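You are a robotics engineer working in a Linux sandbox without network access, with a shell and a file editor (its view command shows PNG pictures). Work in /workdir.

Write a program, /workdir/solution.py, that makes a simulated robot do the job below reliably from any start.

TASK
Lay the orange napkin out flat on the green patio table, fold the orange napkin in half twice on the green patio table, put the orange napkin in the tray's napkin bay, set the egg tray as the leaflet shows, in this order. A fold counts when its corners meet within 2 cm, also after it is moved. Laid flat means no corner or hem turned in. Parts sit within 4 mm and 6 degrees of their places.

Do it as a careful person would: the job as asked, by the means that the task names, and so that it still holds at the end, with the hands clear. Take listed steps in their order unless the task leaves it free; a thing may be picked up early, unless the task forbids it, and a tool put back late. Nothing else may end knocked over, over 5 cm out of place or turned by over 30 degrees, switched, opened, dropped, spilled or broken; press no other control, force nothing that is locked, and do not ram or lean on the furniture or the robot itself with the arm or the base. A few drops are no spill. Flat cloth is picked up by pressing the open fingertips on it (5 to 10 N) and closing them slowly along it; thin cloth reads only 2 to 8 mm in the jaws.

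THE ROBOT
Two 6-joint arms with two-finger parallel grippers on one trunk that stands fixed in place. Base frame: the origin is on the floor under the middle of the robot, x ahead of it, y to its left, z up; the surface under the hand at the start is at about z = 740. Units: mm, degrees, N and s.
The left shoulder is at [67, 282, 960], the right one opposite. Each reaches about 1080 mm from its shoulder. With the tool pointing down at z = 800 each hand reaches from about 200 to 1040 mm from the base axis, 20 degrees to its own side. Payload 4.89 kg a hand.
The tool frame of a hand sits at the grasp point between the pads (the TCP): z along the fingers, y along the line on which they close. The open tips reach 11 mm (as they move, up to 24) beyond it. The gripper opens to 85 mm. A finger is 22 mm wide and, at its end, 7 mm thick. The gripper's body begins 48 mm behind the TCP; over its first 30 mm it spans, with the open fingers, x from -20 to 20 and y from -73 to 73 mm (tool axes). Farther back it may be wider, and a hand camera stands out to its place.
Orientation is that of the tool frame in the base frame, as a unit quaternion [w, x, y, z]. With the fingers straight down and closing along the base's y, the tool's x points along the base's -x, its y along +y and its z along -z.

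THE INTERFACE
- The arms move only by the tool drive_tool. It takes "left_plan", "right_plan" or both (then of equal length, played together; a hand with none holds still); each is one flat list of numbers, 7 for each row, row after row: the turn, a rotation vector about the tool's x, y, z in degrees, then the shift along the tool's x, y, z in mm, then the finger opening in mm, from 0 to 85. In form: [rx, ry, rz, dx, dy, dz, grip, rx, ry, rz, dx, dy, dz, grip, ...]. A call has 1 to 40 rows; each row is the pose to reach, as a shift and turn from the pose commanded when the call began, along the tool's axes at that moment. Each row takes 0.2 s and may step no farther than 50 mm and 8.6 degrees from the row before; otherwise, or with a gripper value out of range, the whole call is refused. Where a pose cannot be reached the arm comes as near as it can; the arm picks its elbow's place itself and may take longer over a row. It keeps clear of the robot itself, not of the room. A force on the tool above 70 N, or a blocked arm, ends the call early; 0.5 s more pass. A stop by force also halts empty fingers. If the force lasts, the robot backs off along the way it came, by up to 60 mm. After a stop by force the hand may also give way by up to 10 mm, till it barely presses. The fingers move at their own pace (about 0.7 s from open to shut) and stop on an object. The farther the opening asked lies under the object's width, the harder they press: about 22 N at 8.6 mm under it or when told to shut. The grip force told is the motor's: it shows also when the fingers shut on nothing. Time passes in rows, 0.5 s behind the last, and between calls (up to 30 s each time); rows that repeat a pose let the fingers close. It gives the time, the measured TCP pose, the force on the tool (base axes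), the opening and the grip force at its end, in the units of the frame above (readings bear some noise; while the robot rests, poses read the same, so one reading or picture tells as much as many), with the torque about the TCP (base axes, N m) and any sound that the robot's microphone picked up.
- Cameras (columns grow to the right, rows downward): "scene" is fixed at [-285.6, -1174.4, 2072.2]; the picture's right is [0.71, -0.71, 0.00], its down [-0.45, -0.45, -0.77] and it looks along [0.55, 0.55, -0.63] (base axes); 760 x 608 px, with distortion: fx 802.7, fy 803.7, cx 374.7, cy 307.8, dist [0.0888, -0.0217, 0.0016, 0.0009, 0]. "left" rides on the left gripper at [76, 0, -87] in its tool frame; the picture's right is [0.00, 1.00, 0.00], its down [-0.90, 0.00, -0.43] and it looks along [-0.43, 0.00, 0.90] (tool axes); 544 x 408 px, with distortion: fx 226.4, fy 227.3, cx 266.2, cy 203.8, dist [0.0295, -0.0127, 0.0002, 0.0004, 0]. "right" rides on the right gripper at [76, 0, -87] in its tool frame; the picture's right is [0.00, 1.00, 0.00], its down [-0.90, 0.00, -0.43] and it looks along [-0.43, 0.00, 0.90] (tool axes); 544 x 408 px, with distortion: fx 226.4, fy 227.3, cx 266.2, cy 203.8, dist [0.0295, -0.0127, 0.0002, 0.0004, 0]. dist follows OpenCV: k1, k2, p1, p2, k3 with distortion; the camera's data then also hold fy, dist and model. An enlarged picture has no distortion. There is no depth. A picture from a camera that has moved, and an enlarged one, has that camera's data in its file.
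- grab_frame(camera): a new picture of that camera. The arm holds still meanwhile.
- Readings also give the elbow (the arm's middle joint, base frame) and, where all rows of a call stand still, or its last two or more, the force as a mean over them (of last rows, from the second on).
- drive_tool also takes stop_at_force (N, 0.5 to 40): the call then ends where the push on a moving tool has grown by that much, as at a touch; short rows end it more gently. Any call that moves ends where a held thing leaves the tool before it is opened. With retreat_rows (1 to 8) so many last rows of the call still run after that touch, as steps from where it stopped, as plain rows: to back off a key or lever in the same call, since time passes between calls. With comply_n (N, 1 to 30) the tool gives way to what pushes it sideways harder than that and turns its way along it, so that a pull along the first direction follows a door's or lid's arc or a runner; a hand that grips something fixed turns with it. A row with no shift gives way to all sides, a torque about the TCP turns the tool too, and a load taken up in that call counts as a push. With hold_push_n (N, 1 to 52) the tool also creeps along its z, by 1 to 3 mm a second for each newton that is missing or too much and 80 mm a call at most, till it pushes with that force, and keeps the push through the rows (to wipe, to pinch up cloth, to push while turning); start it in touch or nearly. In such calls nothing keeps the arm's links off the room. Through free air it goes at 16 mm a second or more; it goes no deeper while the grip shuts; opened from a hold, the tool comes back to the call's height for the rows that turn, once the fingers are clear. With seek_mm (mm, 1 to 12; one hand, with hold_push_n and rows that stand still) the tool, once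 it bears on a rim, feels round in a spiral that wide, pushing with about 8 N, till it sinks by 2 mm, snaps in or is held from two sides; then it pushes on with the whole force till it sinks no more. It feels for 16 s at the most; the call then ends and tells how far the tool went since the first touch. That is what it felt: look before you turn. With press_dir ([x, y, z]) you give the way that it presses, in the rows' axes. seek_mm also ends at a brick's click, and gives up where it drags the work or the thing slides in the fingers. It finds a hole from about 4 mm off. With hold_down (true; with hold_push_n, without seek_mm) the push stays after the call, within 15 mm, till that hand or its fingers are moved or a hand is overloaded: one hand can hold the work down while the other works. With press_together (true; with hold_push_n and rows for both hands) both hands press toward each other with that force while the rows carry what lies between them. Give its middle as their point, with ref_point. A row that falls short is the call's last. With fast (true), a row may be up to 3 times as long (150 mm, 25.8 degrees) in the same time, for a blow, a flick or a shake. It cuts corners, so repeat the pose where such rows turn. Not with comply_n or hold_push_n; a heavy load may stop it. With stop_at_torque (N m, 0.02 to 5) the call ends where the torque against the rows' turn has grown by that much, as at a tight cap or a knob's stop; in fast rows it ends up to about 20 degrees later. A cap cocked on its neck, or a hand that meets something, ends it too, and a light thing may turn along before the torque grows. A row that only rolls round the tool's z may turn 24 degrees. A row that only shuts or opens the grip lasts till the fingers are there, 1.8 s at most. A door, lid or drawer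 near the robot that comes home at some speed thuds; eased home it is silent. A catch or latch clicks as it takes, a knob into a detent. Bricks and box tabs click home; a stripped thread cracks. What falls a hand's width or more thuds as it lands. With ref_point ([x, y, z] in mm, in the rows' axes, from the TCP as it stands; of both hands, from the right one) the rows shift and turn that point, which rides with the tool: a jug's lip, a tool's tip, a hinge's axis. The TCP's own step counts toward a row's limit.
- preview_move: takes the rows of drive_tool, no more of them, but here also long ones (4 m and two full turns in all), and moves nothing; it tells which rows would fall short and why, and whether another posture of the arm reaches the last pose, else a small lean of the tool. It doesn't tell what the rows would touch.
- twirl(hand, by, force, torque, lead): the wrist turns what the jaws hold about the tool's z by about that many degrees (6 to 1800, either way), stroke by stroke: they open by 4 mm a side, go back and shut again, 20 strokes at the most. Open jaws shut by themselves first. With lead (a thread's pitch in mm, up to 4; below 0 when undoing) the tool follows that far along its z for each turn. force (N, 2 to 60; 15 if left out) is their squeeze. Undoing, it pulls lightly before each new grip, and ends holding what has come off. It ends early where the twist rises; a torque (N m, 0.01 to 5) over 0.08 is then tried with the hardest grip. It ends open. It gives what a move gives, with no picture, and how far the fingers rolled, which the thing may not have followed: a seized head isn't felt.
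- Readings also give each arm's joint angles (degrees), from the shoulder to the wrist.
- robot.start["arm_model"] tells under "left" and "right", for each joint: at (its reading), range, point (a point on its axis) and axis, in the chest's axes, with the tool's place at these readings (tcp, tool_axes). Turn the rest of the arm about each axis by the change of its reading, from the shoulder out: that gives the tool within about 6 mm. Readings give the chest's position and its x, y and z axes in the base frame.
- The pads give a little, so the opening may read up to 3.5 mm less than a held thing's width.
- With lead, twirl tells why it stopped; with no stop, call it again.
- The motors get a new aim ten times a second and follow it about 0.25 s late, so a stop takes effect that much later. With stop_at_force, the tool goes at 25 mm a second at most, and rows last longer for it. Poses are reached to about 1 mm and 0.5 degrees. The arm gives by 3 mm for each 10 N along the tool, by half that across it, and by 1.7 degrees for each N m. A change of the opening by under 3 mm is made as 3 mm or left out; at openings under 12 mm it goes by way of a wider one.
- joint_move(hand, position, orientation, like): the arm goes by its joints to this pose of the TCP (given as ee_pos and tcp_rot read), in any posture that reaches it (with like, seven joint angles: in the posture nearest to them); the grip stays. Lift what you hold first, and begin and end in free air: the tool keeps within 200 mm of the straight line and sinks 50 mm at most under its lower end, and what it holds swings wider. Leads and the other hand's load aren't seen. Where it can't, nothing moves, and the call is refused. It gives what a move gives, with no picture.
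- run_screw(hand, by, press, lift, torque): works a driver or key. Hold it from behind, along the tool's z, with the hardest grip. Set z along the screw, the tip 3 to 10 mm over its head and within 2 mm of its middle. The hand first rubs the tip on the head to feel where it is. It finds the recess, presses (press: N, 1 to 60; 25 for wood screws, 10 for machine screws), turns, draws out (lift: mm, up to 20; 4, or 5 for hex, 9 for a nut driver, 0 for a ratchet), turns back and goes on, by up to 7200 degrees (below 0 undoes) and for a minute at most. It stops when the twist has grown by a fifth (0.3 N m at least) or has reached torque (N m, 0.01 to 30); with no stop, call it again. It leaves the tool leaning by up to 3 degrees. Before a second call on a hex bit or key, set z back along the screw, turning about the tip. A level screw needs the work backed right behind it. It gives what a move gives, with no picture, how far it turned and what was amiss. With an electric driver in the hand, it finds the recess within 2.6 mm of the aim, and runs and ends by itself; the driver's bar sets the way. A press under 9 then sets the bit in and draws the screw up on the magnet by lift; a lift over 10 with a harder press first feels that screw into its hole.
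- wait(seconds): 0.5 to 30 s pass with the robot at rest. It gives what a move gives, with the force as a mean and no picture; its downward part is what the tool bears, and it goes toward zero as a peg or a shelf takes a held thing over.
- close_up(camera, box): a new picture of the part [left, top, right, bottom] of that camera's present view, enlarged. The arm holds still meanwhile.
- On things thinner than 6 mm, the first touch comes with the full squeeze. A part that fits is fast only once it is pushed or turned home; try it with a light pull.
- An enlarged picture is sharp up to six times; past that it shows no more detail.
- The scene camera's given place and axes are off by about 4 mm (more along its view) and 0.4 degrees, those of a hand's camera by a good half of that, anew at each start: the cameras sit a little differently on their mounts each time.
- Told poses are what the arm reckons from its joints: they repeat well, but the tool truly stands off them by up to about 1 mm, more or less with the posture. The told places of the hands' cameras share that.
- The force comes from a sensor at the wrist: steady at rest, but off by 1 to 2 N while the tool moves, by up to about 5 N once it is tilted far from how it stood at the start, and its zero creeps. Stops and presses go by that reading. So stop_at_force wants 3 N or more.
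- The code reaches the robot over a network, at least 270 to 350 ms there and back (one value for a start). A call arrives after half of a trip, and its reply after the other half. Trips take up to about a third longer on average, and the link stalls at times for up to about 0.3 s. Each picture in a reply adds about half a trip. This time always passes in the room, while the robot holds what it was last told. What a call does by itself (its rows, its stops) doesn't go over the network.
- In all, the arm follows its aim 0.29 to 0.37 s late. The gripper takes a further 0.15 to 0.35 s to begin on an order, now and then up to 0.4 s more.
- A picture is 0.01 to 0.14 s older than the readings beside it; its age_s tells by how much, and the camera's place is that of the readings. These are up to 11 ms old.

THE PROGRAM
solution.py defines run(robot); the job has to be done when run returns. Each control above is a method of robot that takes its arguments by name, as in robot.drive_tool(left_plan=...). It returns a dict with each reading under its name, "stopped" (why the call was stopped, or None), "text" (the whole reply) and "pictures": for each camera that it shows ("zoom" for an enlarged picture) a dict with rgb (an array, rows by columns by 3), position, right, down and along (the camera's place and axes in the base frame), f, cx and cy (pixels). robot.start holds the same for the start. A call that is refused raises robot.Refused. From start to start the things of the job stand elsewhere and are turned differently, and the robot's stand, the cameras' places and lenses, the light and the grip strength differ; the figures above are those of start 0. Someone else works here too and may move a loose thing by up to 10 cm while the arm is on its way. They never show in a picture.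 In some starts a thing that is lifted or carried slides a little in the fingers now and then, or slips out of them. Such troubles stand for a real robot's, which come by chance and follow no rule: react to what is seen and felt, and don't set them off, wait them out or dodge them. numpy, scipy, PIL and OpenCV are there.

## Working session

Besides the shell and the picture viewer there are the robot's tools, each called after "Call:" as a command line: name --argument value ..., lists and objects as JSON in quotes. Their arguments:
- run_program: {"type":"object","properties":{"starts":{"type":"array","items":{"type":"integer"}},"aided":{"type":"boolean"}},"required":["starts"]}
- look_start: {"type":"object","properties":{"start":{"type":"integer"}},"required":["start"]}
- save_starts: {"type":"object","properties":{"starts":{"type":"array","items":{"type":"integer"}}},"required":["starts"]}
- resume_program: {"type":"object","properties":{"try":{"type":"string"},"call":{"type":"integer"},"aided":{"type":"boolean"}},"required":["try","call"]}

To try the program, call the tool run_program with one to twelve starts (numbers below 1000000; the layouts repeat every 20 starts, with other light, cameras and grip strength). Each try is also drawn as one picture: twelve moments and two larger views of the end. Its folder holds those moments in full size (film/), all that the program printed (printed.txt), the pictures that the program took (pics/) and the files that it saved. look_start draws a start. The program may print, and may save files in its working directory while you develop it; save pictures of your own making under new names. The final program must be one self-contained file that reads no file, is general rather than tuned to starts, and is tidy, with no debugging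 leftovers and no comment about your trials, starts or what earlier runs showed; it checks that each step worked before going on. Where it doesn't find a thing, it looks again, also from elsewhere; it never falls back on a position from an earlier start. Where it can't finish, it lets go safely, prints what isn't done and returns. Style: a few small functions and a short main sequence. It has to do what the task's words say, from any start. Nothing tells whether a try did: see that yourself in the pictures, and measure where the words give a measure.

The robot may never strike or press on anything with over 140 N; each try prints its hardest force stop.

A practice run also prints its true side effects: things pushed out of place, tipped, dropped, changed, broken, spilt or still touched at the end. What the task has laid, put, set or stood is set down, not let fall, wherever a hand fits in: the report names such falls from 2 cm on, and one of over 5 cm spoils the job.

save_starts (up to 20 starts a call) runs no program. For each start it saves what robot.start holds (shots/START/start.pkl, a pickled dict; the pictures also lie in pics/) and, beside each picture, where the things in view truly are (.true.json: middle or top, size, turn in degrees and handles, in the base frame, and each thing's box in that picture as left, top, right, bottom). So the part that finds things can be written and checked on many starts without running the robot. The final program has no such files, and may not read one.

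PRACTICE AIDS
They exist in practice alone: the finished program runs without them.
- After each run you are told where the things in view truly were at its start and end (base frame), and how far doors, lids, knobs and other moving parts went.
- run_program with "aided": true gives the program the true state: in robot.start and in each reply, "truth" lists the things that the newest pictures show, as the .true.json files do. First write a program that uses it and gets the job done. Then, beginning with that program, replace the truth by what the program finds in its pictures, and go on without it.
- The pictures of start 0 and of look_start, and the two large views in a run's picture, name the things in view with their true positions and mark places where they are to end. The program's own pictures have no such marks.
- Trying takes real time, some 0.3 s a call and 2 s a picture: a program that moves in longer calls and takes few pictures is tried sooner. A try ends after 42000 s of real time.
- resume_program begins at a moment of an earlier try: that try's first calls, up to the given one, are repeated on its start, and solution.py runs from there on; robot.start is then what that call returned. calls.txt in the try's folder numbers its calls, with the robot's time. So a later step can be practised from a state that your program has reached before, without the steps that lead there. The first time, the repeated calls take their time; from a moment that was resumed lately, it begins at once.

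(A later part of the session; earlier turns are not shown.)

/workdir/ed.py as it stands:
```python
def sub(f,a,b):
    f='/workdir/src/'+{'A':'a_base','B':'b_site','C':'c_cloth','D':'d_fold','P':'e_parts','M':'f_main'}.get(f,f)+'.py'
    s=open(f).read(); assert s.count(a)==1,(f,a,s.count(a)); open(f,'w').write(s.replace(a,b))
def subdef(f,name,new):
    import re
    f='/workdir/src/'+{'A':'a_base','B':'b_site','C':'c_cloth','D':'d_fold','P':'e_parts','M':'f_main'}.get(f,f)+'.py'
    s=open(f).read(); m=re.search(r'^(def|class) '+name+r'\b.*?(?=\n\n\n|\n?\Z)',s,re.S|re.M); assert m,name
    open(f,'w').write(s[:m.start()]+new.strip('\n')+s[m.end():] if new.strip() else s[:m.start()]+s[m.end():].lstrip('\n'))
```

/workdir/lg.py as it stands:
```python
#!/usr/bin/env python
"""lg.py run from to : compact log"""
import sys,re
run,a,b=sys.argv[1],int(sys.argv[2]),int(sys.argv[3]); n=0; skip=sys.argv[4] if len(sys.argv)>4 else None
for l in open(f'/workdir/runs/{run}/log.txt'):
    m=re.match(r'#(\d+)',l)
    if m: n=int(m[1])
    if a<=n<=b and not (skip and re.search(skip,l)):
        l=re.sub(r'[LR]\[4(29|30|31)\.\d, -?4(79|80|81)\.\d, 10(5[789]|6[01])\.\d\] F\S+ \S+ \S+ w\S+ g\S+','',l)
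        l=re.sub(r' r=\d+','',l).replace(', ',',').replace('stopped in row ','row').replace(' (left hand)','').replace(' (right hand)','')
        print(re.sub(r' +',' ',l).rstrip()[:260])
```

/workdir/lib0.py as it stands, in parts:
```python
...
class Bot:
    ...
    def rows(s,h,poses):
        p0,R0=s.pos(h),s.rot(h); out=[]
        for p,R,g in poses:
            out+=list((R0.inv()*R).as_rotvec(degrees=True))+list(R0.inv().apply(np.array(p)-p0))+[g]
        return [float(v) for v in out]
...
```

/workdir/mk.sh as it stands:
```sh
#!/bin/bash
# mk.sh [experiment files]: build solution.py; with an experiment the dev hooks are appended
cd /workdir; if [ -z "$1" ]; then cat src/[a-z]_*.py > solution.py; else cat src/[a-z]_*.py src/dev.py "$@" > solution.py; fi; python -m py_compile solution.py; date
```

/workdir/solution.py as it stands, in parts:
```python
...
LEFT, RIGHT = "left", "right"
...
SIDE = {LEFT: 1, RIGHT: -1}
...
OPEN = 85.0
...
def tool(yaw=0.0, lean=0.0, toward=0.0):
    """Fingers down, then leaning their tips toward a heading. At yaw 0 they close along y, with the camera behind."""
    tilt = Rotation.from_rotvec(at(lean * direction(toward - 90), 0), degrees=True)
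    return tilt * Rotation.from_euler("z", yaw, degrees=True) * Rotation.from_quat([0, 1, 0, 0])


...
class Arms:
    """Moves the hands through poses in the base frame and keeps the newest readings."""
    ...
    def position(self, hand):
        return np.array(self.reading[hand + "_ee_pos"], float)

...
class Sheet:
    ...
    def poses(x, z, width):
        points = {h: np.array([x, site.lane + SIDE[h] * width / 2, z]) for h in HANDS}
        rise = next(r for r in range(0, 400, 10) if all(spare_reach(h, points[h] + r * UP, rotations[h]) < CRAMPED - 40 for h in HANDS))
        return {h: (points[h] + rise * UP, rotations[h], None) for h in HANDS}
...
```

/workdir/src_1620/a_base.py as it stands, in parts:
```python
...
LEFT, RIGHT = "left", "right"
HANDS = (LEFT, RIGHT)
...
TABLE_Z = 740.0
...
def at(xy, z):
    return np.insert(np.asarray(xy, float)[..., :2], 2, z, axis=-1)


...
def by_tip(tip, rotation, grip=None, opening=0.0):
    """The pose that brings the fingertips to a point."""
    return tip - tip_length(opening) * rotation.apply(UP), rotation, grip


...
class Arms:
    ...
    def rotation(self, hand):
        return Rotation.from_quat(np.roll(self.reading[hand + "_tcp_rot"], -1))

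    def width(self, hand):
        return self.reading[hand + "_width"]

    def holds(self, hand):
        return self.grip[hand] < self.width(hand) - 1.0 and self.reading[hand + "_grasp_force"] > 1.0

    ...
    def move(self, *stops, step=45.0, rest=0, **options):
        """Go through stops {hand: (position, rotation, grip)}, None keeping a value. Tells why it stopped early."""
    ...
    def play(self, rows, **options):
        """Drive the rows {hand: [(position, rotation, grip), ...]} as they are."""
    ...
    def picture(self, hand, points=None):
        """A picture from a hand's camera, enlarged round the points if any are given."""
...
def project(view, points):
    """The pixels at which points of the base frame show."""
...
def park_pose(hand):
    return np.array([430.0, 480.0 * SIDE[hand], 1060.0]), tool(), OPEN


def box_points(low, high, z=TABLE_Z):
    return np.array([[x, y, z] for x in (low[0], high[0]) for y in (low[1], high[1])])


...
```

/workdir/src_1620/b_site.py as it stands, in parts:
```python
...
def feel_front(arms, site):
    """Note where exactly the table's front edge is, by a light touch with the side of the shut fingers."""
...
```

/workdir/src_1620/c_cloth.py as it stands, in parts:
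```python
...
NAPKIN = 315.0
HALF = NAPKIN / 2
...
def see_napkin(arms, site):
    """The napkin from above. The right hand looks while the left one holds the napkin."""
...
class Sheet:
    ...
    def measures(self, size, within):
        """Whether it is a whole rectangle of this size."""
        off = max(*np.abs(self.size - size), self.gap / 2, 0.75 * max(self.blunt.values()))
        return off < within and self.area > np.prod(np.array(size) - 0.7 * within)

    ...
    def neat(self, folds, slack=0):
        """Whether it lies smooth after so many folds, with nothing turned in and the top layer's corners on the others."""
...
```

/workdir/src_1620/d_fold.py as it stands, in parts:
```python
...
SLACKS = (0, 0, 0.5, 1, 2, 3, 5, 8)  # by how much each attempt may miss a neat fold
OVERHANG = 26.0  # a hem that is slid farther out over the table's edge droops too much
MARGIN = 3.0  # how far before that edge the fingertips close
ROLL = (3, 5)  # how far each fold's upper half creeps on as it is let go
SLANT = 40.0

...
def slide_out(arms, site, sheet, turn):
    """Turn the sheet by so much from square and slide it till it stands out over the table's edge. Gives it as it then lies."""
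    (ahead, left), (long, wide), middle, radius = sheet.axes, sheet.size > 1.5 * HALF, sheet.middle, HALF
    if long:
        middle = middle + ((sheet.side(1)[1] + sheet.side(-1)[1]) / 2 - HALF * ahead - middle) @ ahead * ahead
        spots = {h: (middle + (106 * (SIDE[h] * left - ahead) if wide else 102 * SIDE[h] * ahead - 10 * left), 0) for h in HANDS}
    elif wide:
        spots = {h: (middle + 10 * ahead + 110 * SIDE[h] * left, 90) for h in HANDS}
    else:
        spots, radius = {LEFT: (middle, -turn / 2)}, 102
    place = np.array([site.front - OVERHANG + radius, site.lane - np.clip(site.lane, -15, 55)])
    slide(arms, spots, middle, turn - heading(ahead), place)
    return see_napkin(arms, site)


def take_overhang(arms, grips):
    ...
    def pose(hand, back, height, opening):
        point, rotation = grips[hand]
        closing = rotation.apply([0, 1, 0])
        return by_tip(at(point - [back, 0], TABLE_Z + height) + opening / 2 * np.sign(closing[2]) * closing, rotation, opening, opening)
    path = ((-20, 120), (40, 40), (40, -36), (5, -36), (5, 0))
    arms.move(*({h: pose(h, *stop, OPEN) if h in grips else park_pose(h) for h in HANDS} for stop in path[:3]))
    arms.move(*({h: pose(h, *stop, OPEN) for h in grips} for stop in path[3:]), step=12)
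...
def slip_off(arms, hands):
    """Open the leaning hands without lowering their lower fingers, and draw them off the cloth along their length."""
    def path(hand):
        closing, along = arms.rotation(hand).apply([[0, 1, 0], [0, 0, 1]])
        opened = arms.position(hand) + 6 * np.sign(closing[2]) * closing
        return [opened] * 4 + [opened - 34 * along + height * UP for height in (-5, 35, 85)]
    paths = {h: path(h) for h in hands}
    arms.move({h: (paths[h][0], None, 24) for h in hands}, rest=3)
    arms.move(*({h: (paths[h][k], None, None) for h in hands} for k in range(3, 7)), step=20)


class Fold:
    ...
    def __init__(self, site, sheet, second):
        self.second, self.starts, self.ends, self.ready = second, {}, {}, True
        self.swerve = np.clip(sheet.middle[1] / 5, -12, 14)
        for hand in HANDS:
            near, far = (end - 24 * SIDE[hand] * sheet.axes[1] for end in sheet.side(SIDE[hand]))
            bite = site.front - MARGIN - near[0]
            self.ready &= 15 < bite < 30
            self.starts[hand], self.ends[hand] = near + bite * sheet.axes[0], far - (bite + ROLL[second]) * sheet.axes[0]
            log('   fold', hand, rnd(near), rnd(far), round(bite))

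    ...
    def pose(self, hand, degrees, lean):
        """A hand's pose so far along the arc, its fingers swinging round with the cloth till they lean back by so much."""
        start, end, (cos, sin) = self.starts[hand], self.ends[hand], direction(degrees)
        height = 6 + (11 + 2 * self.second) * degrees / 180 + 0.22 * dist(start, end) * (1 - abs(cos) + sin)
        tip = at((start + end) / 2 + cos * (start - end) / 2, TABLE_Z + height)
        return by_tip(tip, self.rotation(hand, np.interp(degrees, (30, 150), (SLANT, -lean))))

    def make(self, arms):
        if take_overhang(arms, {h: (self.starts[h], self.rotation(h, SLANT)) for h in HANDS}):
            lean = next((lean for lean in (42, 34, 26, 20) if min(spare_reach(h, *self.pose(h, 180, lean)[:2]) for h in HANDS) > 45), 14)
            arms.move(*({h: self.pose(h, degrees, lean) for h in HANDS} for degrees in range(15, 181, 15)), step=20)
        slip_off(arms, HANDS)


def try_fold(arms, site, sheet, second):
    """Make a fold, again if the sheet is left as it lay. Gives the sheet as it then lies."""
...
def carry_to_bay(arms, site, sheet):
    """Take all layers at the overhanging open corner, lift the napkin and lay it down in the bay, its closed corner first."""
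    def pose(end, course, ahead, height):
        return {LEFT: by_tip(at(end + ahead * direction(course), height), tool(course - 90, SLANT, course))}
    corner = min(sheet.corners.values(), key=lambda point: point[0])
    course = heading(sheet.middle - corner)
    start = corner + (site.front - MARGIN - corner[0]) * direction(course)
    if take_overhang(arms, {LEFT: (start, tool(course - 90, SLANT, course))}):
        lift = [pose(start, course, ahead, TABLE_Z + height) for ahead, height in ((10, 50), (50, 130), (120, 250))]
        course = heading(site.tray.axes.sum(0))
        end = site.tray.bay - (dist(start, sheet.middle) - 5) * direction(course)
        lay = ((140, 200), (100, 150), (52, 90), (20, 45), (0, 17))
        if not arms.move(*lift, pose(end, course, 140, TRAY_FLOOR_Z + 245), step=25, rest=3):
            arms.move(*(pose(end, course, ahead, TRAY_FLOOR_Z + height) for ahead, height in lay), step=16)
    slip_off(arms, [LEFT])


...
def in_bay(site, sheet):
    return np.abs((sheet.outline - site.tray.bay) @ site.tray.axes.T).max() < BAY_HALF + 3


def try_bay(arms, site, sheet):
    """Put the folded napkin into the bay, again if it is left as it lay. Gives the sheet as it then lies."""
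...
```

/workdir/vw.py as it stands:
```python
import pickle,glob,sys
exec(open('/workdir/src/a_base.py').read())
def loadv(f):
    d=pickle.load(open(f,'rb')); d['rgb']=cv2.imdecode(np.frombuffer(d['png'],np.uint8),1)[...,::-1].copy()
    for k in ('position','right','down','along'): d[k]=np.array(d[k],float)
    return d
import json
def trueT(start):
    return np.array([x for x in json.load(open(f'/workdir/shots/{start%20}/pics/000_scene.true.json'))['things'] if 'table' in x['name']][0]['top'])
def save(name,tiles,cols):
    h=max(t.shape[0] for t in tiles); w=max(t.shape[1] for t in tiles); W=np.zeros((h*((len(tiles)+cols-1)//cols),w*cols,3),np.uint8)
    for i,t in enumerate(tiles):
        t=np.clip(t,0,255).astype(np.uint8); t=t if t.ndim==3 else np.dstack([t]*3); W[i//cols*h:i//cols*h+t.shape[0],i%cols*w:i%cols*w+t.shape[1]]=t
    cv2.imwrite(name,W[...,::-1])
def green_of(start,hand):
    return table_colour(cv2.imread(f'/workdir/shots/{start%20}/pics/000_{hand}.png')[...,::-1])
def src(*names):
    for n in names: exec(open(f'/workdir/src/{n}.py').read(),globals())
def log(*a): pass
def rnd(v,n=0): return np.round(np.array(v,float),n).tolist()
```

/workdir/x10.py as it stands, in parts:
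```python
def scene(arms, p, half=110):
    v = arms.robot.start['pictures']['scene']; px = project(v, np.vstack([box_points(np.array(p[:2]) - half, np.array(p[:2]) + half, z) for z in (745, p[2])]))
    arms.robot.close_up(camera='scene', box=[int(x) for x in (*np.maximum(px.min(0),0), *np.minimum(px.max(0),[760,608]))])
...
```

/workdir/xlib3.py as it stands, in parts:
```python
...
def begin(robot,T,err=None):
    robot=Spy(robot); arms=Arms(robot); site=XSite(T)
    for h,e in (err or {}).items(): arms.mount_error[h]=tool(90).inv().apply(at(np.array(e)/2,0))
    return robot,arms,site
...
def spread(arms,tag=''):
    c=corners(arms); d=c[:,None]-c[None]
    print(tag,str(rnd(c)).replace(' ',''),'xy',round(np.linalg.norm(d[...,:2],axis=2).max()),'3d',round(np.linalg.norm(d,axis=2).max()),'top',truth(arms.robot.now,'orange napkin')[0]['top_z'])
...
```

```bash
cd /workdir; cat ed.py; cp -r src src_1840; PYTHONPATH=. python - <<'E'
from ed import *
sub('D','''OVERHANG = 26.0  # a hem that is slid farther out over the table's edge droops too much
MARGIN = 3.0  # how far before that edge the fingertips close
''','''OVERHANG = 17.0  # a hem that is slid farther out over the table's edge droops too much
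MARGIN = 1.5  # how far before that edge the fingertips close
''')
sub('D','SLANT = 40.0','SLANT = 35.0')
sub('D','spots, radius = {LEFT: (middle, -turn / 2)}, 102','spots, radius = {LEFT: (middle, -turn / 2)}, 93')
sub('D','''        return by_tip(at(point - [back, 0], TABLE_Z + height) + opening / 2 * np.sign(closing[2]) * closing, rotation, opening, opening)
    path = ((-20, 120), (40, 40), (40, -36), (5, -36), (5, 0))
''','''        back += 11 * abs(rotation.apply([1, 0, 0])[0])
        return by_tip(at(point - [back, 0], TABLE_Z + height) + opening / 2 * np.sign(closing[2]) * closing, rotation, opening, opening)
    path = ((-20, 120), (36, 16), (5, -29), (0, -23), (0, 0))
''')
sub('D','self.ready &= 15 < bite < 30','self.ready &= 10 < bite < 20')
sub('D','''(self.starts[h], self.rotation(h, SLANT))''','''(self.starts[h], self.rotation(h, SLANT))''')
E
cat > x11.py <<'E'
_to = take_overhang
def take_overhang(arms, grips):
    spread(arms, ' before'); r = _to(arms, grips); spread(arms, ' gripped %s' % [arms.width(h) for h in grips])
    for h in grips: arms.picture(h, box_points(grips[h][0] - 35, grips[h][0] + 45, 745))
    return r
def run(robot):
    robot, arms, site = begin(robot, (680, 120))
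    feel_front(arms, site); sheet = see_napkin(arms, site); spread(arms, "flat %s" % site.front)
    sheet = try_fold(arms, site, sheet, False); print(sheet.neat(1)); spread(arms, 'fold1')
    if not sheet.measures((HALF, NAPKIN), 30): return
    sheet = try_fold(arms, site, sheet, True); print(sheet.neat(2)); spread(arms, 'fold2')
    if not sheet.measures((HALF, HALF), 30): return
    sheet = try_bay(arms, site, sheet); print(sheet.neat(3), in_bay(site, sheet)); spread(arms, 'BAY')
    arms.move({h: park_pose(h) for h in HANDS}); scene(arms, at(site.tray.bay, 770))
E
./mk.sh xlib3.py x11.py; ./lg.py 039_start82 128 136 | cut -c1-200
```

```text
def sub(f,a,b):
    f='/workdir/src/'+{'A':'a_base','B':'b_site','C':'c_cloth','D':'d_fold','P':'e_parts','M':'f_main'}.get(f,f)+'.py'
    s=open(f).read(); assert s.count(a)==1,(f,a,s.count(a)); open(f,'w').write(s.replace(a,b))
def subdef(f,name,new):
    import re
    f='/workdir/src/'+{'A':'a_base','B':'b_site','C':'c_cloth','D':'d_fold','P':'e_parts','M':'f_main'}.get(f,f)+'.py'
    s=open(f).read(); m=re.search(r'^(def|class) '+name+r'\b.*?(?=\n\n\n|\n?\Z)',s,re.S|re.M); assert m,name
    open(f,'w').write(s[:m.start()]+new.strip('\n')+s[m.end():] if new.strip() else s[:m.start()]+s[m.end():].lstrip('\n'))
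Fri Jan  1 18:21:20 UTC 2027
#128 touch_down t=332.1 L[631.3,276.6,765.8] F[0.0,-0.9,0.8] w14.0 g0.6 STOP row4: touch [[365,-26,745],[367,289,741],[669,287,753],[669,-17,746]]
#129 touch_down t=333.8 R[629.0,-16.6,765.1] F[-0.6,0.5,1.7] w14.3 g0.0 STOP row4: touch [[365,-26,745],[367,289,741],[669,287,753],[669,-17,746]]
#130 stroke t=337.6 L[650.1,276.7,761.9] F[-0.4,-0.9,5.4] w49.9 g1.7 R[646.9,-16.5,761.9] F[-0.4,-0.8,6.1] w50.4 g1.4 [[365,-26,745],[367,289,741],[684,288,741],[679,-25,741]]
#131 stroke t=339.2 L[650.7,276.2,890.3] F[-0.3,-0.5,-0.1] w49.7 g0.1 R[646.9,-16.8,889.8] F[0.3,0.9,0.4] w49.9 g0.1 [[365,-26,745],[367,289,741],[678,288,750],[676,-23,747]]
#132 bring t=342.8 L[576.3,112.0,1160.5] F[-0.3,0.0,-0.1] w82.7 g0.0 R[428.8,-478.3,1061.9] F[1.0,1.1,0.7] w85.3 g0.0
#133 see_napkin close_up [[365,-26,745],[367,289,741],[678,288,750],[676,-23,747]] 0.99 752.0
 sheet [319,322] area 1.016 gap 5 blunt [1,4,4,1] turn -1 [[361,-27],[365,293],[680,-31],[683,289]]
 neat 0 dent 3 short [[2,4],[4,-2],[-2,3],[-5,-1]] sc [34,34,33,34]
#134 slide t=348.0 L[423.4,236.2,789.6] F[-0.1,-0.6,0.0] w56.7 g0.1 R[418.3,24.6,788.5] F[0.8,0.5,0.4] w55.1 g0.1 [[365,-26,745],[367,289,741],[678,288,750],[676,-23,747]]
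#135 touch_down t=350.0 L[423.0,237.8,767.8] F[-0.1,-0.1,0.5] w56.7 g0.1 R[420.6,26.1,768.5] F[0.6,0.7,1.1] w55.1 g0.0 [[365,-26,745],[367,289,741],[678,288,750],[676,-23,747]]
#136 touch_down t=351.8 L[423.0,237.7,760.5] F[-0.5,-0.2,0.6] w56.7 g0.6 STOP row4: touch [[365,-26,745],[367,289,741],[678,288,750],[676,-23,747]]
```

Call:
resume_program --try "039_start82" --call 133 --aided true

```text
start 82: the program crashed; ended at 525 s after 67 calls; force stops 0; side effects: none; picture: runs/040_start82/film.png
truly, at the start (base frame, mm): orange napkin middle [588.0, 135.0, 758.0], its own corners [[568.0, 170.0, 741.0], [500.0, 118.0, 741.0], [657.0, 55.0, 741.0], [707.0, 146.0, 752.0]], 24% lying open; green patio table top [680.0, 120.0, 740.0], turned -90.0 degrees; tray's napkin bay top [599.0, 458.0, 746.0], turned -90.0 degrees; egg cup middle [692.0, -62.0, 762.0], turned 0.0 degrees; boiled egg middle [460.0, -30.0, 768.0], turned -3.0 degrees; egg cup middle [523.0, -249.0, 762.0], turned -174.0 degrees; boiled egg middle [536.0, -40.0, 768.0], turned -69.0 degrees; pepper pot middle [507.0, -184.0, 767.0], turned -33.0 degrees; honey pot middle [609.0, -350.0, 762.0], turned -89.0 degrees; honey pot lid middle [378.0, 26.0, 756.0], turned -165.0 degrees; leaflet middle [886.0, -191.0, 873.0], turned -94.0 degrees; egg tray middle [538.0, 458.0, 753.0], turned -90.0 degrees; roof board middle [685.0, -660.0, 790.0], turned -90.0 degrees; roof board middle [635.0, -660.0, 790.0], turned -90.0 degrees
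truly, at the end (base frame, mm): orange napkin middle [597.0, 450.0, 752.0], its own corners [[520.0, 383.0, 747.0], [541.0, 398.0, 746.0], [536.0, 383.0, 747.0], [520.0, 390.0, 752.0]], 25% lying open; green patio table top [680.0, 120.0, 740.0], turned -90.0 degrees; tray's napkin bay top [599.0, 458.0, 746.0], turned -90.0 degrees; egg cup middle [718.0, -312.0, 762.0], turned -45.0 degrees; boiled egg middle [437.0, -270.0, 768.0], turned -3.0 degrees; egg cup middle [523.0, -249.0, 762.0], turned -174.0 degrees; boiled egg middle [522.0, -336.0, 760.0], turned 19.0 degrees; salt pot middle [367.0, -216.0, 767.0], turned -104.0 degrees; pepper pot middle [507.0, -184.0, 767.0], turned -33.0 degrees; honey pot middle [609.0, -350.0, 762.0], turned -89.0 degrees; honey pot lid middle [394.0, -353.0, 756.0], turned -165.0 degrees; divider board middle [485.0, -613.0, 776.0], turned -90.0 degrees; egg tray middle [538.0, 458.0, 753.0], turned -90.0 degrees; grooved shelf board middle [535.0, -660.0, 776.0], turned -90.0 degrees; cane plate middle [398.0, -660.0, 757.0], turned -90.0 degrees; divider board middle [485.0, -707.0, 776.0], turned -90.0 degrees
flat 320.2 [[365,-26,745],[367,289,741],[678,288,750],[676,-23,747]] xy 443 3d 443 top 752.0
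 before [[307,-85,730],[309,228,728],[613,231,750],[616,-79,747]] xy 440 3d 440 top 752.0
 gripped [9.6, 1.6] [[312,-82,761],[308,222,759],[610,233,750],[615,-79,747]] xy 434 3d 434 top 762.0
False
fold1 [[623,-87,750],[634,225,752],[616,232,742],[616,-79,745]] xy 319 3d 319 top 754.0
 before [[303,-6,749],[617,-6,752],[624,12,742],[312,1,744]] xy 322 3d 322 top 754.0
 gripped [2.1, 2.1] [[316,-6,758],[614,-1,752],[620,17,742],[320,3,749]] xy 305 3d 305 top 767.0
True
fold2 [[616,-6,745],[612,-3,741],[618,15,741],[606,-1,745]] xy 21 3d 21 top 765.0
 before [[284,80,743],[289,81,738],[298,65,740],[295,86,744]] xy 21 3d 22 top 764.0
 gripped [3.9] [[320,80,750],[321,74,749],[310,63,762],[302,85,776]] xy 23 3d 35 top 776.0
False True
BAY [[520,383,747],[541,398,746],[536,383,747],[520,390,752]] xy 26 3d 26 top 766.0
Traceback (most recent call last):
  File "solution.py", line 1565, in run
    arms.move({h: park_pose(h) for h in HANDS}); scene(arms, at(site.tray.bay, 770))
                                                 ^^^^^
NameError: name 'scene' is not defined
```

```bash
cd /workdir; ./lg.py 040_start82 1 70 'release|bring|touch_down' | cut -c1-260; ls runs/040_start82/*.pkl
```

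```text
#1 __init__ grab_frame [[365,-26,745],[367,289,741],[678,288,750],[676,-23,747]] 0.99 752.0
#2 __init__ grab_frame [[365,-26,745],[367,289,741],[678,288,750],[676,-23,747]] 0.99 752.0
#3 __init__ grab_frame [[365,-26,745],[367,289,741],[678,288,750],[676,-23,747]] 0.99 752.0
#4 feel_front t=349.2 R[296.8,29.4,751.3] F[0.2,0.3,0.9] w0.0 g27.2 [[365,-26,745],[367,289,741],[678,288,750],[676,-23,747]]
#5 feel_front t=351.9 R[309.2,29.7,750.0] F[-0.3,0.6,0.8] w0.0 g27.1 STOP row9: touch [[365,-26,745],[367,289,741],[678,288,750],[676,-23,747]]
 front 325 320.2
#6 feel_front t=356.5 R[427.6,-479.0,1062.8] F[0.4,0.4,0.6] w85.3 g0.1 [[365,-26,745],[367,289,741],[678,288,750],[676,-23,747]]
#8 see_napkin close_up [[365,-26,745],[367,289,741],[678,288,750],[676,-23,747]] 0.99 752.0
 sheet [319,322] area 1.017 gap 5 blunt [1,4,3,0] turn 0 [[359,-24],[362,295],[678,-27],[680,292]]
#9 slide t=364.2 L[420.6,240.9,790.3] F[-0.3,-0.9,0.9] w55.9 g0.1 R[416.7,30.7,793.0] F[0.4,0.5,0.2] w55.1 g0.0 [[365,-26,745],[367,289,741],[678,288,750],[676,-23,747]]
#13 slide t=373.8 L[355.9,180.7,760.6] F[2.8,1.0,5.5] w55.9 g0.9 R[356.0,-30.5,760.6] F[1.4,1.9,5.0] w55.6 g1.1 [[307,-85,730],[309,228,730],[613,231,750],[616,-79,747]]
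#14 slide t=375.4 L[354.3,180.8,858.9] F[-1.1,0.1,-0.5] w55.9 g0.0 R[355.5,-31.1,858.6] F[-0.1,1.1,0.6] w55.1 g0.1 [[307,-85,730],[309,228,728],[613,231,750],[616,-79,747]]
#16 see_napkin close_up [[307,-85,730],[309,228,728],[613,231,750],[616,-79,747]] 0.97 752.0
 sheet [310,320] area 0.965 gap 9 blunt [7,4,4,1] turn 0 [[306,-85],[313,235],[616,-84],[613,235]]
 fold left [305,212] [620,212] 14
 fold right [304,-57] [619,-58] 15
#17 take_overhang t=384.4 L[341.2,209.7,744.6] F[0.3,0.0,-1.3] w82.7 g0.0 R[343.2,-59.9,743.3] F[-1.5,0.6,1.2] w83.2 g0.1 [[307,-85,730],[309,228,728],[613,231,750],[616,-79,747]]
#18 take_overhang t=385.9 L[345.7,209.9,772.8] F[-0.2,-1.1,-1.9] w82.7 g0.1 R[345.7,-59.4,773.2] F[-0.9,1.2,0.6] w83.7 g0.1 [[312,-83,761],[312,223,753],[613,231,750],[616,-79,747]]
#19 take_overhang t=390.2 L[309.1,206.5,765.1] F[0.4,-1.3,-0.9] w9.6 g30.9 R[309.2,-63.2,764.5] F[-0.6,0.8,1.5] w1.6 g33.4 [[312,-82,761],[308,222,759],[610,233,750],[615,-79,747]]
#20 take_overhang close_up [[312,-82,761],[308,222,759],[610,233,750],[615,-79,747]] 0.98 762.0
#21 take_overhang close_up [[312,-82,761],[308,222,759],[610,233,750],[615,-79,747]] 0.98 762.0
#22 make t=397.8 L[619.7,206.1,773.8] F[-0.8,0.2,-0.6] w9.1 g30.2 R[617.1,-65.5,775.1] F[-1.5,-1.2,-1.4] w1.6 g33.5 [[615,-85,774],[617,220,776],[613,232,748],[615,-78,747]]
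#23 slip_off t=399.6 L[615.4,205.8,777.8] F[-0.9,1.1,-1.4] w24.4 g0.0 R[612.4,-64.8,779.2] F[-1.2,-0.4,-1.7] w23.7 g0.0 [[615,-84,770],[607,206,785],[614,232,748],[615,-78,747]]
#24 slip_off t=402.2 L[637.3,198.0,887.1] F[-0.9,0.6,-0.5] w24.4 g0.0 R[634.5,-74.5,888.8] F[-1.5,-0.8,-2.2] w23.7 g0.1 [[623,-87,750],[634,225,752],[616,232,742],[616,-79,745]]
#28 see_napkin close_up [[623,-87,750],[634,225,752],[616,232,742],[616,-79,745]] 0.51 754.0
 sheet [164,332] area 0.524 gap 6 blunt [3,2,3,4] turn -2 [[463,-89],[470,241],[624,-96],[635,234]]
 neat 1 dent 8 short [[4,11],[4,1]] sc [34,32,34,34]
#29 slide t=417.1 L[562.5,181.9,791.0] F[0.4,-0.1,0.1] w55.1 g0.1 R[555.9,-38.3,789.6] F[0.1,0.3,0.3] w56.4 g0.1 [[623,-87,750],[634,225,752],[616,232,742],[616,-79,745]]
#33 slide t=429.5 L[571.7,65.3,760.8] F[-0.4,1.1,6.2] w55.6 g1.3 R[350.8,65.1,760.6] F[1.6,-0.4,5.0] w56.4 g0.9 [[303,-5,749],[617,-5,753],[624,13,742],[311,1,744]]
#34 slide t=431.1 L[570.7,65.3,858.2] F[-0.1,-0.7,-0.1] w55.1 g0.1 R[350.2,65.0,858.7] F[-0.1,0.8,0.3] w56.4 g0.1 [[303,-6,749],[617,-6,752],[624,12,742],[312,1,744]]
#36 see_napkin close_up [[303,-6,749],[617,-6,752],[624,12,742],[312,1,744]] 0.51 754.0
 sheet [329,166] area 0.52 gap 11 blunt [4,5,3,2] turn 0 [[300,-6],[293,155],[620,-7],[622,159]]
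 fold left [305,131] [620,133] 13
 fold right [304,21] [619,23] 15
#37 take_overhang t=440.4 L[341.3,129.3,745.2] F[0.1,-1.0,-1.1] w83.2 g0.1 R[329.8,14.2,756.6] F[-2.2,0.6,0.9] w83.2 g0.0 [[303,-6,749],[617,-6,752],[624,12,742],[312,1,744]] right hand out of reach,approached as far as the arm can: row 20 (row 20: the arm wou
#38 take_overhang t=441.6 L[343.5,130.9,747.3] F[0.2,-1.6,-1.1] w83.2 g0.1 R[329.8,14.3,756.6] F[-2.2,0.4,0.9] w83.2 g0.1 [[303,-6,749],[617,-6,752],[624,12,742],[312,1,744]] right hand out of reach,approached as far as the arm can: row 1 (row 1: the arm would
#39 take_overhang t=445.2 L[310.5,131.0,765.9] F[0.9,-0.7,0.0] w2.1 g34.3 R[309.3,9.1,765.0] F[-3.1,1.5,5.8] w2.1 g33.9 [[316,-6,758],[614,-1,752],[620,17,742],[320,3,749]]
#40 take_overhang close_up [[316,-6,758],[614,-1,752],[620,17,742],[320,3,749]] 0.5 767.0
#41 take_overhang close_up [[316,-6,758],[614,-1,752],[620,17,742],[320,3,749]] 0.5 767.0
#42 make t=452.8 L[617.7,132.9,776.7] F[0.3,-0.8,0.2] w2.1 g34.2 R[613.4,9.8,771.6] F[-2.5,0.2,-1.9] w2.1 g33.7 [[607,-5,764],[611,-3,748],[618,15,742],[601,4,759]]
#43 slip_off t=454.6 L[614.3,133.2,781.1] F[-0.1,0.3,-0.5] w23.9 g0.1 R[609.3,10.2,775.6] F[-2.4,-1.2,-2.7] w23.9 g0.1 [[612,-3,760],[611,-3,748],[618,15,742],[604,2,757]]
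#44 slip_off t=457.2 L[635.6,133.4,890.8] F[-0.3,0.9,-0.8] w23.9 g0.0 R[628.6,-6.7,883.0] F[-2.7,-0.8,-2.7] w23.9 g0.0 [[616,-6,745],[612,-3,741],[618,15,741],[606,-1,745]]
#48 see_napkin close_up [[616,-6,745],[612,-3,741],[618,15,741],[606,-1,745]] 0.26 765.0
 sheet [166,168] area 0.263 gap 10 blunt [8,6,3,10] turn -3 [[457,4],[467,170],[616,-5],[632,162]]
 neat 2 dent 4 short [[13,-1]] sc [32,33,33,34]
#49 slide t=470.5 L[545.0,82.9,790.3] F[0.5,-0.4,-0.4] w55.9 g0.1 [[616,-6,745],[612,-3,741],[618,15,741],[606,-1,745]]
#51 slide t=482.4 L[396.7,75.1,761.4] F[1.7,-0.4,4.9] w56.4 g0.9 [[285,79,743],[290,81,738],[299,64,740],[295,85,744]]
#52 slide t=483.9 L[396.1,75.6,860.0] F[0.1,-0.2,-0.2] w55.9 g0.1 [[284,80,743],[289,81,738],[298,65,740],[295,86,744]]
#54 see_napkin close_up [[284,80,743],[289,81,738],[298,65,740],[295,86,744]] 0.26 764.0
 sheet [167,170] area 0.261 gap 17 blunt [6,8,11,9] turn -43 [[280,81],[387,196],[392,-41],[507,81]]
#55 take_overhang t=492.1 L[343.2,76.1,744.5] F[0.5,-0.7,-1.3] w85.3 g0.1 [[313,78,716],[313,78,718],[308,64,726],[304,85,728]]
#56 take_overhang t=493.7 L[346.0,79.5,773.3] F[0.6,-1.5,-1.8] w85.3 g0.1 [[316,82,744],[317,76,743],[306,66,751],[306,85,772]]
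#57 take_overhang t=497.2 L[310.5,79.5,765.7] F[1.3,-2.1,1.4] w3.9 g10.0 [[320,80,750],[321,74,749],[310,63,762],[302,85,776]]
#58 take_overhang close_up [[320,80,750],[321,74,749],[310,63,762],[302,85,776]] 0.25 776.0
#59 carry_to_bay t=505.7 L[643.3,499.3,1008.3] F[0.1,0.2,-1.6] w3.9 g9.0 [[650,506,993],[655,503,991],[655,488,1005],[634,497,1019]]
#60 carry_to_bay t=510.7 L[543.2,401.5,783.7] F[-0.3,-0.3,-1.2] w3.9 g8.9 [[550,409,768],[555,405,767],[555,390,780],[533,399,795]]
#61 slip_off t=512.5 L[546.5,405.2,786.6] F[-0.5,-0.9,-1.2] w23.9 g0.0 [[548,406,766],[553,403,764],[553,387,774],[536,402,796]]
#62 slip_off t=515.1 L[532.6,390.8,900.5] F[-0.9,-0.5,-1.6] w23.9 g0.1 [[520,383,747],[541,398,746],[536,383,747],[520,390,752]]
#66 see_bay close_up [[520,383,747],[541,398,746],[536,383,747],[520,390,752]] 0.25 766.0
 sheet [170,158] area 0.241 gap 19 blunt [10,9,3,7] turn 0 [[513,381],[515,525],[678,377],[679,535]]
 neat 3 dent 7 short [[-2,5]] sc [29,32,31,31]
#67 run t=525.2 [[520,383,747],[541,398,746],[536,383,747],[520,390,752]]
runs/040_start82/v001.pkl
runs/040_start82/v002.pkl
runs/040_start82/v003.pkl
runs/040_start82/v008.pkl
runs/040_start82/v016.pkl
runs/040_start82/v020.pkl
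runs/040_start82/v021.pkl
runs/040_start82/v028.pkl
runs/040_start82/v036.pkl
runs/040_start82/v040.pkl
runs/040_start82/v041.pkl
runs/040_start82/v048.pkl
runs/040_start82/v054.pkl
runs/040_start82/v058.pkl
runs/040_start82/v066.pkl
```

```bash
cd /workdir; cat vv.py; rm -f v/a.png; ./vv.py v/a.png 3 520 040_start82:16 040_start82:20 040_start82:21 040_start82:28 040_start82:40 040_start82:41
```

```text
#!/usr/bin/env python
"""vv.py out cols width run:call ... : raw views with true napkin corners"""
exec(open('/workdir/vw.py').read())
tiles=[]; W=int(sys.argv[3])
for a in sys.argv[4:]:
    run,n=a.split(':'); d=loadv(f'/workdir/runs/{run}/v{int(n):03d}.pkl'); im=d['rgb'].copy(); s=W/im.shape[1]; im=cv2.resize(im,None,fx=s,fy=s,interpolation=cv2.INTER_AREA)
    for t in d['truth'] or []:
        if t['name']=='orange napkin':
            for i,p in enumerate(project(d,np.array(t['own_corners']))*s): cv2.circle(im,tuple(int(v) for v in p),3,(0,0,255),-1); cv2.putText(im,str(i),(int(p[0])+3,int(p[1])-3),0,.4,(0,0,255),1)
    cv2.putText(im,a.replace('_start','/'),(3,14),0,.5,(255,255,255),1); tiles.append(im)
H=max(t.shape[0] for t in tiles); tiles=[np.pad(t,((0,H-t.shape[0]),(0,0),(0,0))) for t in tiles]
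save(sys.argv[1],tiles,int(sys.argv[2]))
```

View /workdir/v/a.png

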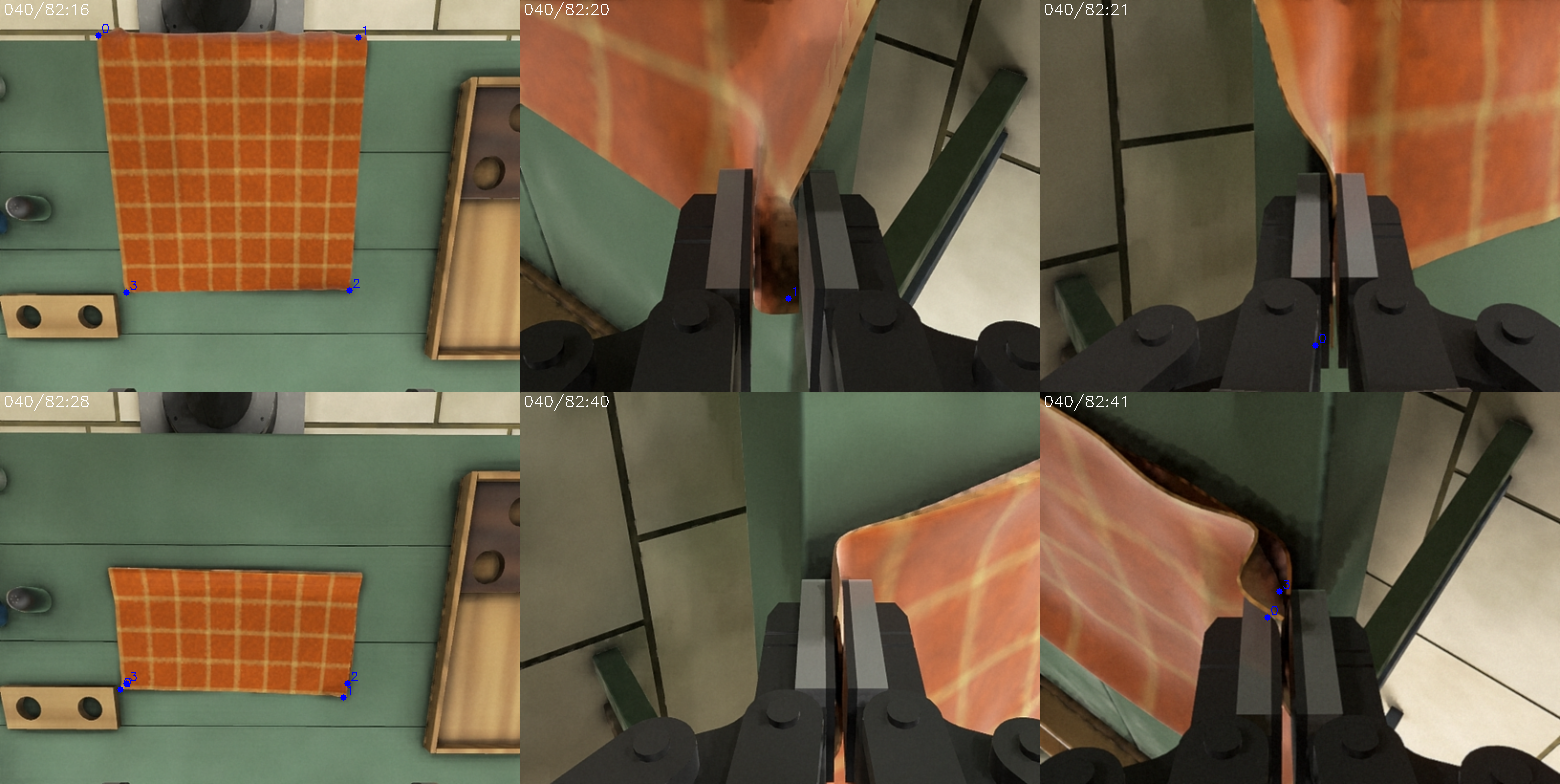

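```bash
cd /workdir; cat > x12.py <<'E'
def run(robot):
    arms = Arms(robot)
    def prev(poses):
        plans = {}
        for hand, ps in poses.items():
            origin, back = arms.position(hand), arms.rotation(hand).inv()
            plans[hand + "_plan"] = [float(v) for p, r, g in ps for v in (*(back * r).as_rotvec(degrees=True), *back.apply(p - origin), g)]
        return robot.preview_move(**plans)['text']
    def pose(point, rotation, back, height, opening):
        closing = rotation.apply([0, 1, 0])
        return by_tip(at(np.array(point) - [back, 0], TABLE_Z + height) + opening / 2 * np.sign(closing[2]) * closing, rotation, opening, opening)
    import re
    first = True
    for second in (1, 0):
        yaw = -90 if second else 90
        arms.move({h: (np.array([420, 200 * SIDE[h], 900.]), tool(yaw * SIDE[h], 20, 0), OPEN) for h in HANDS})
        for h in HANDS:
            for front in (320, 370):
                for y in ((-100, -50, 0, 30) if second else (-220, -140, -60)) if h == RIGHT else ((-30, 0, 50, 100) if second else (60, 140, 220)):
                    line = []
                    for lean in (35, 28):
                        for a in (-10, 0, 15, 30):
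                            r = Rotation.from_euler("xy", [-a * SIDE[h], -lean], degrees=True) * tool(yaw * SIDE[h])
                            ps = [pose((front - 2, y), r, b, z, o) for b, z, o in ((-20, 120, 85), (36, 16, 85), (5, -29, 85), (0, -23, 85), (0, 0, 85), (0, 6, 0))]
                            t = prev({h: ps})
                            if first or (y == 0 and a == 30 and lean == 35 and front == 320 and h == RIGHT): print(t[:700]); first = False
                            m = re.findall(r'row (\d+)[^;]*?(body|other|reach|itself|limit)[^;]*; short by ([\d.]+)', t)
                            line.append('%s' % (','.join(f'{r_}{w[0]}{float(s):.0f}' for r_, w, s in m[:2]) or ('ok' if 'short' not in t or 'No row' in t or 'no row' in t else '?')))
                    print(second, h[0], front, y, *line)
E
./mk.sh x12.py; cat src/[a-z]_*.py x12.py > solution.py; python -m py_compile solution.py
```

```text
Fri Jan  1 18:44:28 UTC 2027
```

Call:
run_program --starts '[2]' --aided true

```text
start 2: the program ran to its end; ended at 92 s after 226 calls; force stops 0; side effects: none; picture: runs/041_start2/film.png
truly, at the start (base frame, mm): orange napkin middle [588.0, 135.0, 758.0], its own corners [[568.0, 170.0, 741.0], [500.0, 118.0, 741.0], [657.0, 55.0, 741.0], [707.0, 146.0, 752.0]], 24% lying open; green patio table top [680.0, 120.0, 740.0], turned -90.0 degrees; tray's napkin bay top [599.0, 458.0, 746.0], turned -90.0 degrees; egg cup middle [692.0, -62.0, 762.0], turned 0.0 degrees; boiled egg middle [460.0, -30.0, 768.0], turned -3.0 degrees; egg cup middle [523.0, -249.0, 762.0], turned -174.0 degrees; boiled egg middle [536.0, -40.0, 768.0], turned -69.0 degrees; salt pot middle [367.0, -216.0, 767.0], turned -104.0 degrees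; pepper pot middle [507.0, -184.0, 767.0], turned -33.0 degrees; honey pot middle [609.0, -350.0, 762.0], turned -89.0 degrees; honey pot lid middle [378.0, 26.0, 756.0], turned -165.0 degrees; leaflet middle [886.0, -191.0, 873.0], turned -94.0 degrees; egg tray middle [538.0, 458.0, 753.0], turned -90.0 degrees
truly, at the end (base frame, mm): orange napkin middle [588.0, 135.0, 758.0], its own corners [[568.0, 170.0, 741.0], [500.0, 118.0, 741.0], [657.0, 55.0, 741.0], [707.0, 146.0, 752.0]], 24% lying open; green patio table top [680.0, 120.0, 740.0], turned -90.0 degrees; tray's napkin bay top [599.0, 458.0, 746.0], turned -90.0 degrees; egg cup middle [692.0, -62.0, 762.0], turned 0.0 degrees; boiled egg middle [460.0, -30.0, 768.0], turned -3.0 degrees; egg cup middle [523.0, -249.0, 762.0], turned -174.0 degrees; boiled egg middle [536.0, -40.0, 768.0], turned -69.0 degrees; salt pot middle [367.0, -216.0, 767.0], turned -104.0 degrees; pepper pot middle [507.0, -184.0, 767.0], turned -33.0 degrees; honey pot middle [609.0, -350.0, 762.0], turned -89.0 degrees; honey pot lid middle [378.0, 26.0, 756.0], turned -165.0 degrees; egg tray middle [538.0, 458.0, 753.0], turned -90.0 degrees
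every row is in reach
1 l 320 -30 ok ok ok 3b20 ok ok ok ok
1 l 320 0 ok ok ok 3b20 ok ok ok ok
1 l 320 50 ok ok ok 3b19 ok ok ok ok
1 l 320 100 ok ok ok 2b86 ok ok ok 2b55
1 l 370 -30 ok ok ok ok ok ok ok ok
1 l 370 0 ok ok ok ok ok ok ok ok
1 l 370 50 ok ok ok ok ok ok ok ok
1 l 370 100 ok ok ok 6b13 ok ok ok ok
1 r 320 -100 ok ok ok 2b86 ok ok ok 2b55
1 r 320 -50 ok ok ok 3b18 ok ok ok ok
right hand would fall short: row 3, 4 (row 3: the arm would meet the robot's body; short by 20.0 mm and 0.0 degrees; another posture of the arm reaches the last pose)
1 r 320 0 ok ok ok 3b20 ok ok ok ok
1 r 320 30 ok ok ok 3b20 ok ok ok ok
1 r 370 -100 ok ok ok 6b13 ok ok ok ok
1 r 370 -50 ok ok ok ok ok ok ok ok
1 r 370 0 ok ok ok ok ok ok ok ok
1 r 370 30 ok ok ok ok ok ok ok ok
0 l 320 60 ok ok ok 3b19 ok ok ok ok
0 l 320 140 ok ok 2b78 1b14 ok ok 2b44 2b117
0 l 320 220 2b33 2b107 1b13 1b22 ok 2b73 1b4 1b14
0 l 370 60 ok ok ok ok ok ok ok ok
0 l 370 140 ok ok ok 2b70 ok ok ok 2b28
0 l 370 220 ok 2b34 2b113 1b4 ok ok 2b76 2b101
0 r 320 -220 2b34 2b107 1b13 1b22 ok 2b73 1b4 1b14
0 r 320 -140 ok ok 2b78 1b13 ok ok 2b44 2b117
0 r 320 -60 ok ok ok 3b18 ok ok ok ok
0 r 370 -220 ok 2b36 2b113 1b4 ok ok 2b76 2b101
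0 r 370 -140 ok ok ok 2b70 ok ok ok 2b31
0 r 370 -60 ok ok ok ok ok ok ok ok
```

```bash
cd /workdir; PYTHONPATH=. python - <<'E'
from ed import *
subdef('D','take_overhang','''
def take_overhang(arms, grips, overhang):
    """For {hand: (point, rotation)}: bring the lower finger up under the cloth that stands over the table's edge, and close.
    A hem that is wedged crosswise is drawn straight. Gives by how far each hand drew back for that."""
    def pose(hand, back, height, opening):
        point, rotation = grips[hand]
        width, closing, along = rotation.apply(np.eye(3))
        tip = at(point - [back + 11 * abs(width[0]), 0], TABLE_Z + height) - drawn[hand] * along
        return by_tip(tip + opening / 2 * np.sign(closing[2]) * closing, rotation, opening, opening)
    drawn, path = dict.fromkeys(grips, 0), ((-20, 120), (overhang + 20, 16), (overhang - 12, -30), (0, overhang - 40), (0, -8), (4, 2))
    arms.move(*({h: pose(h, *stop, OPEN) if h in grips else park_pose(h) for h in HANDS} for stop in path[:3]))
    arms.move(*({h: pose(h, *stop, OPEN) for h in grips} for stop in path[3:]), step=10)
    narrow = {h: [pose(h, *path[-1], opening) for opening in (*np.linspace(OPEN, 14, 7)[1:], 14, 14)] for h in grips}
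    arms.play({h: rows + [(*rows[-1][:2], 0)] * 5 for h, rows in narrow.items()})
    for hand in [*grips] * 2:
        if arms.width(hand) > 5.8:
            drawn[hand] += 4
            position, rotation, _ = pose(hand, *path[-1], 14)
            arms.play({hand: [(arms.position(hand), rotation, 15)] * 3 + [(position, rotation, 15)] * 3 + [(position, rotation, 0)] * 5})
    return drawn
''')
sub('D','''        opened = arms.position(hand) + 6 * np.sign''','''        opened = arms.position(hand) + 10 * np.sign''')
sub('D','''(paths[h][0], None, 24)''','''(paths[h][0], None, 32)''')
sub('D','''self.swerve = np.clip(sheet.middle[1] / 5, -12, 14)''','''self.swerve = np.clip(sheet.middle[1] / (15 if second else 5), -12, 14)''')
sub('D','''        if take_overhang(arms, {h: (self.starts[h], self.rotation(h, SLANT)) for h in HANDS}):
''','''        drawn = take_overhang(arms, {h: (self.starts[h], self.rotation(h, SLANT)) for h in HANDS}, OVERHANG)
        if all(map(arms.holds, HANDS)):
            self.ends = {h: self.ends[h] + [drawn[h], 0] for h in HANDS}
''')
sub('D','''    if take_overhang(arms, {LEFT: (start, tool(course - 90, SLANT, course))}):
''','''    take_overhang(arms, {LEFT: (start, tool(course - 90, SLANT, course))}, 30)
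    if arms.holds(LEFT):
''')
sub('D','(middle, -turn / 2)}, 93','(middle, -turn / 2)}, 97')
sub('D','height = 6 + (11 + 2 * self.second)','height = 8 + (9 + 2 * self.second)')
E
cat >> xlib3.py <<'E'
def scene(arms, p, half=110):
    v = arms.robot.start['pictures']['scene']; px = project(v, np.vstack([box_points(np.array(p[:2]) - half, np.array(p[:2]) + half, z) for z in (745, p[2])]))
    arms.robot.close_up(camera='scene', box=[int(x) for x in (*np.maximum(px.min(0),0), *np.minimum(px.max(0),[760,608]))])
E
sed -i 's/def take_overhang(arms, grips):/def take_overhang(arms, grips, o):/; s/_to(arms, grips)/_to(arms, grips, o)/; s/% \[arms.width(h) for h in grips\])/% [(arms.width(h), r[h]) for h in grips])/' x11.py; ./mk.sh xlib3.py x11.py
```

```text
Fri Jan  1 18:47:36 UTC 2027
```

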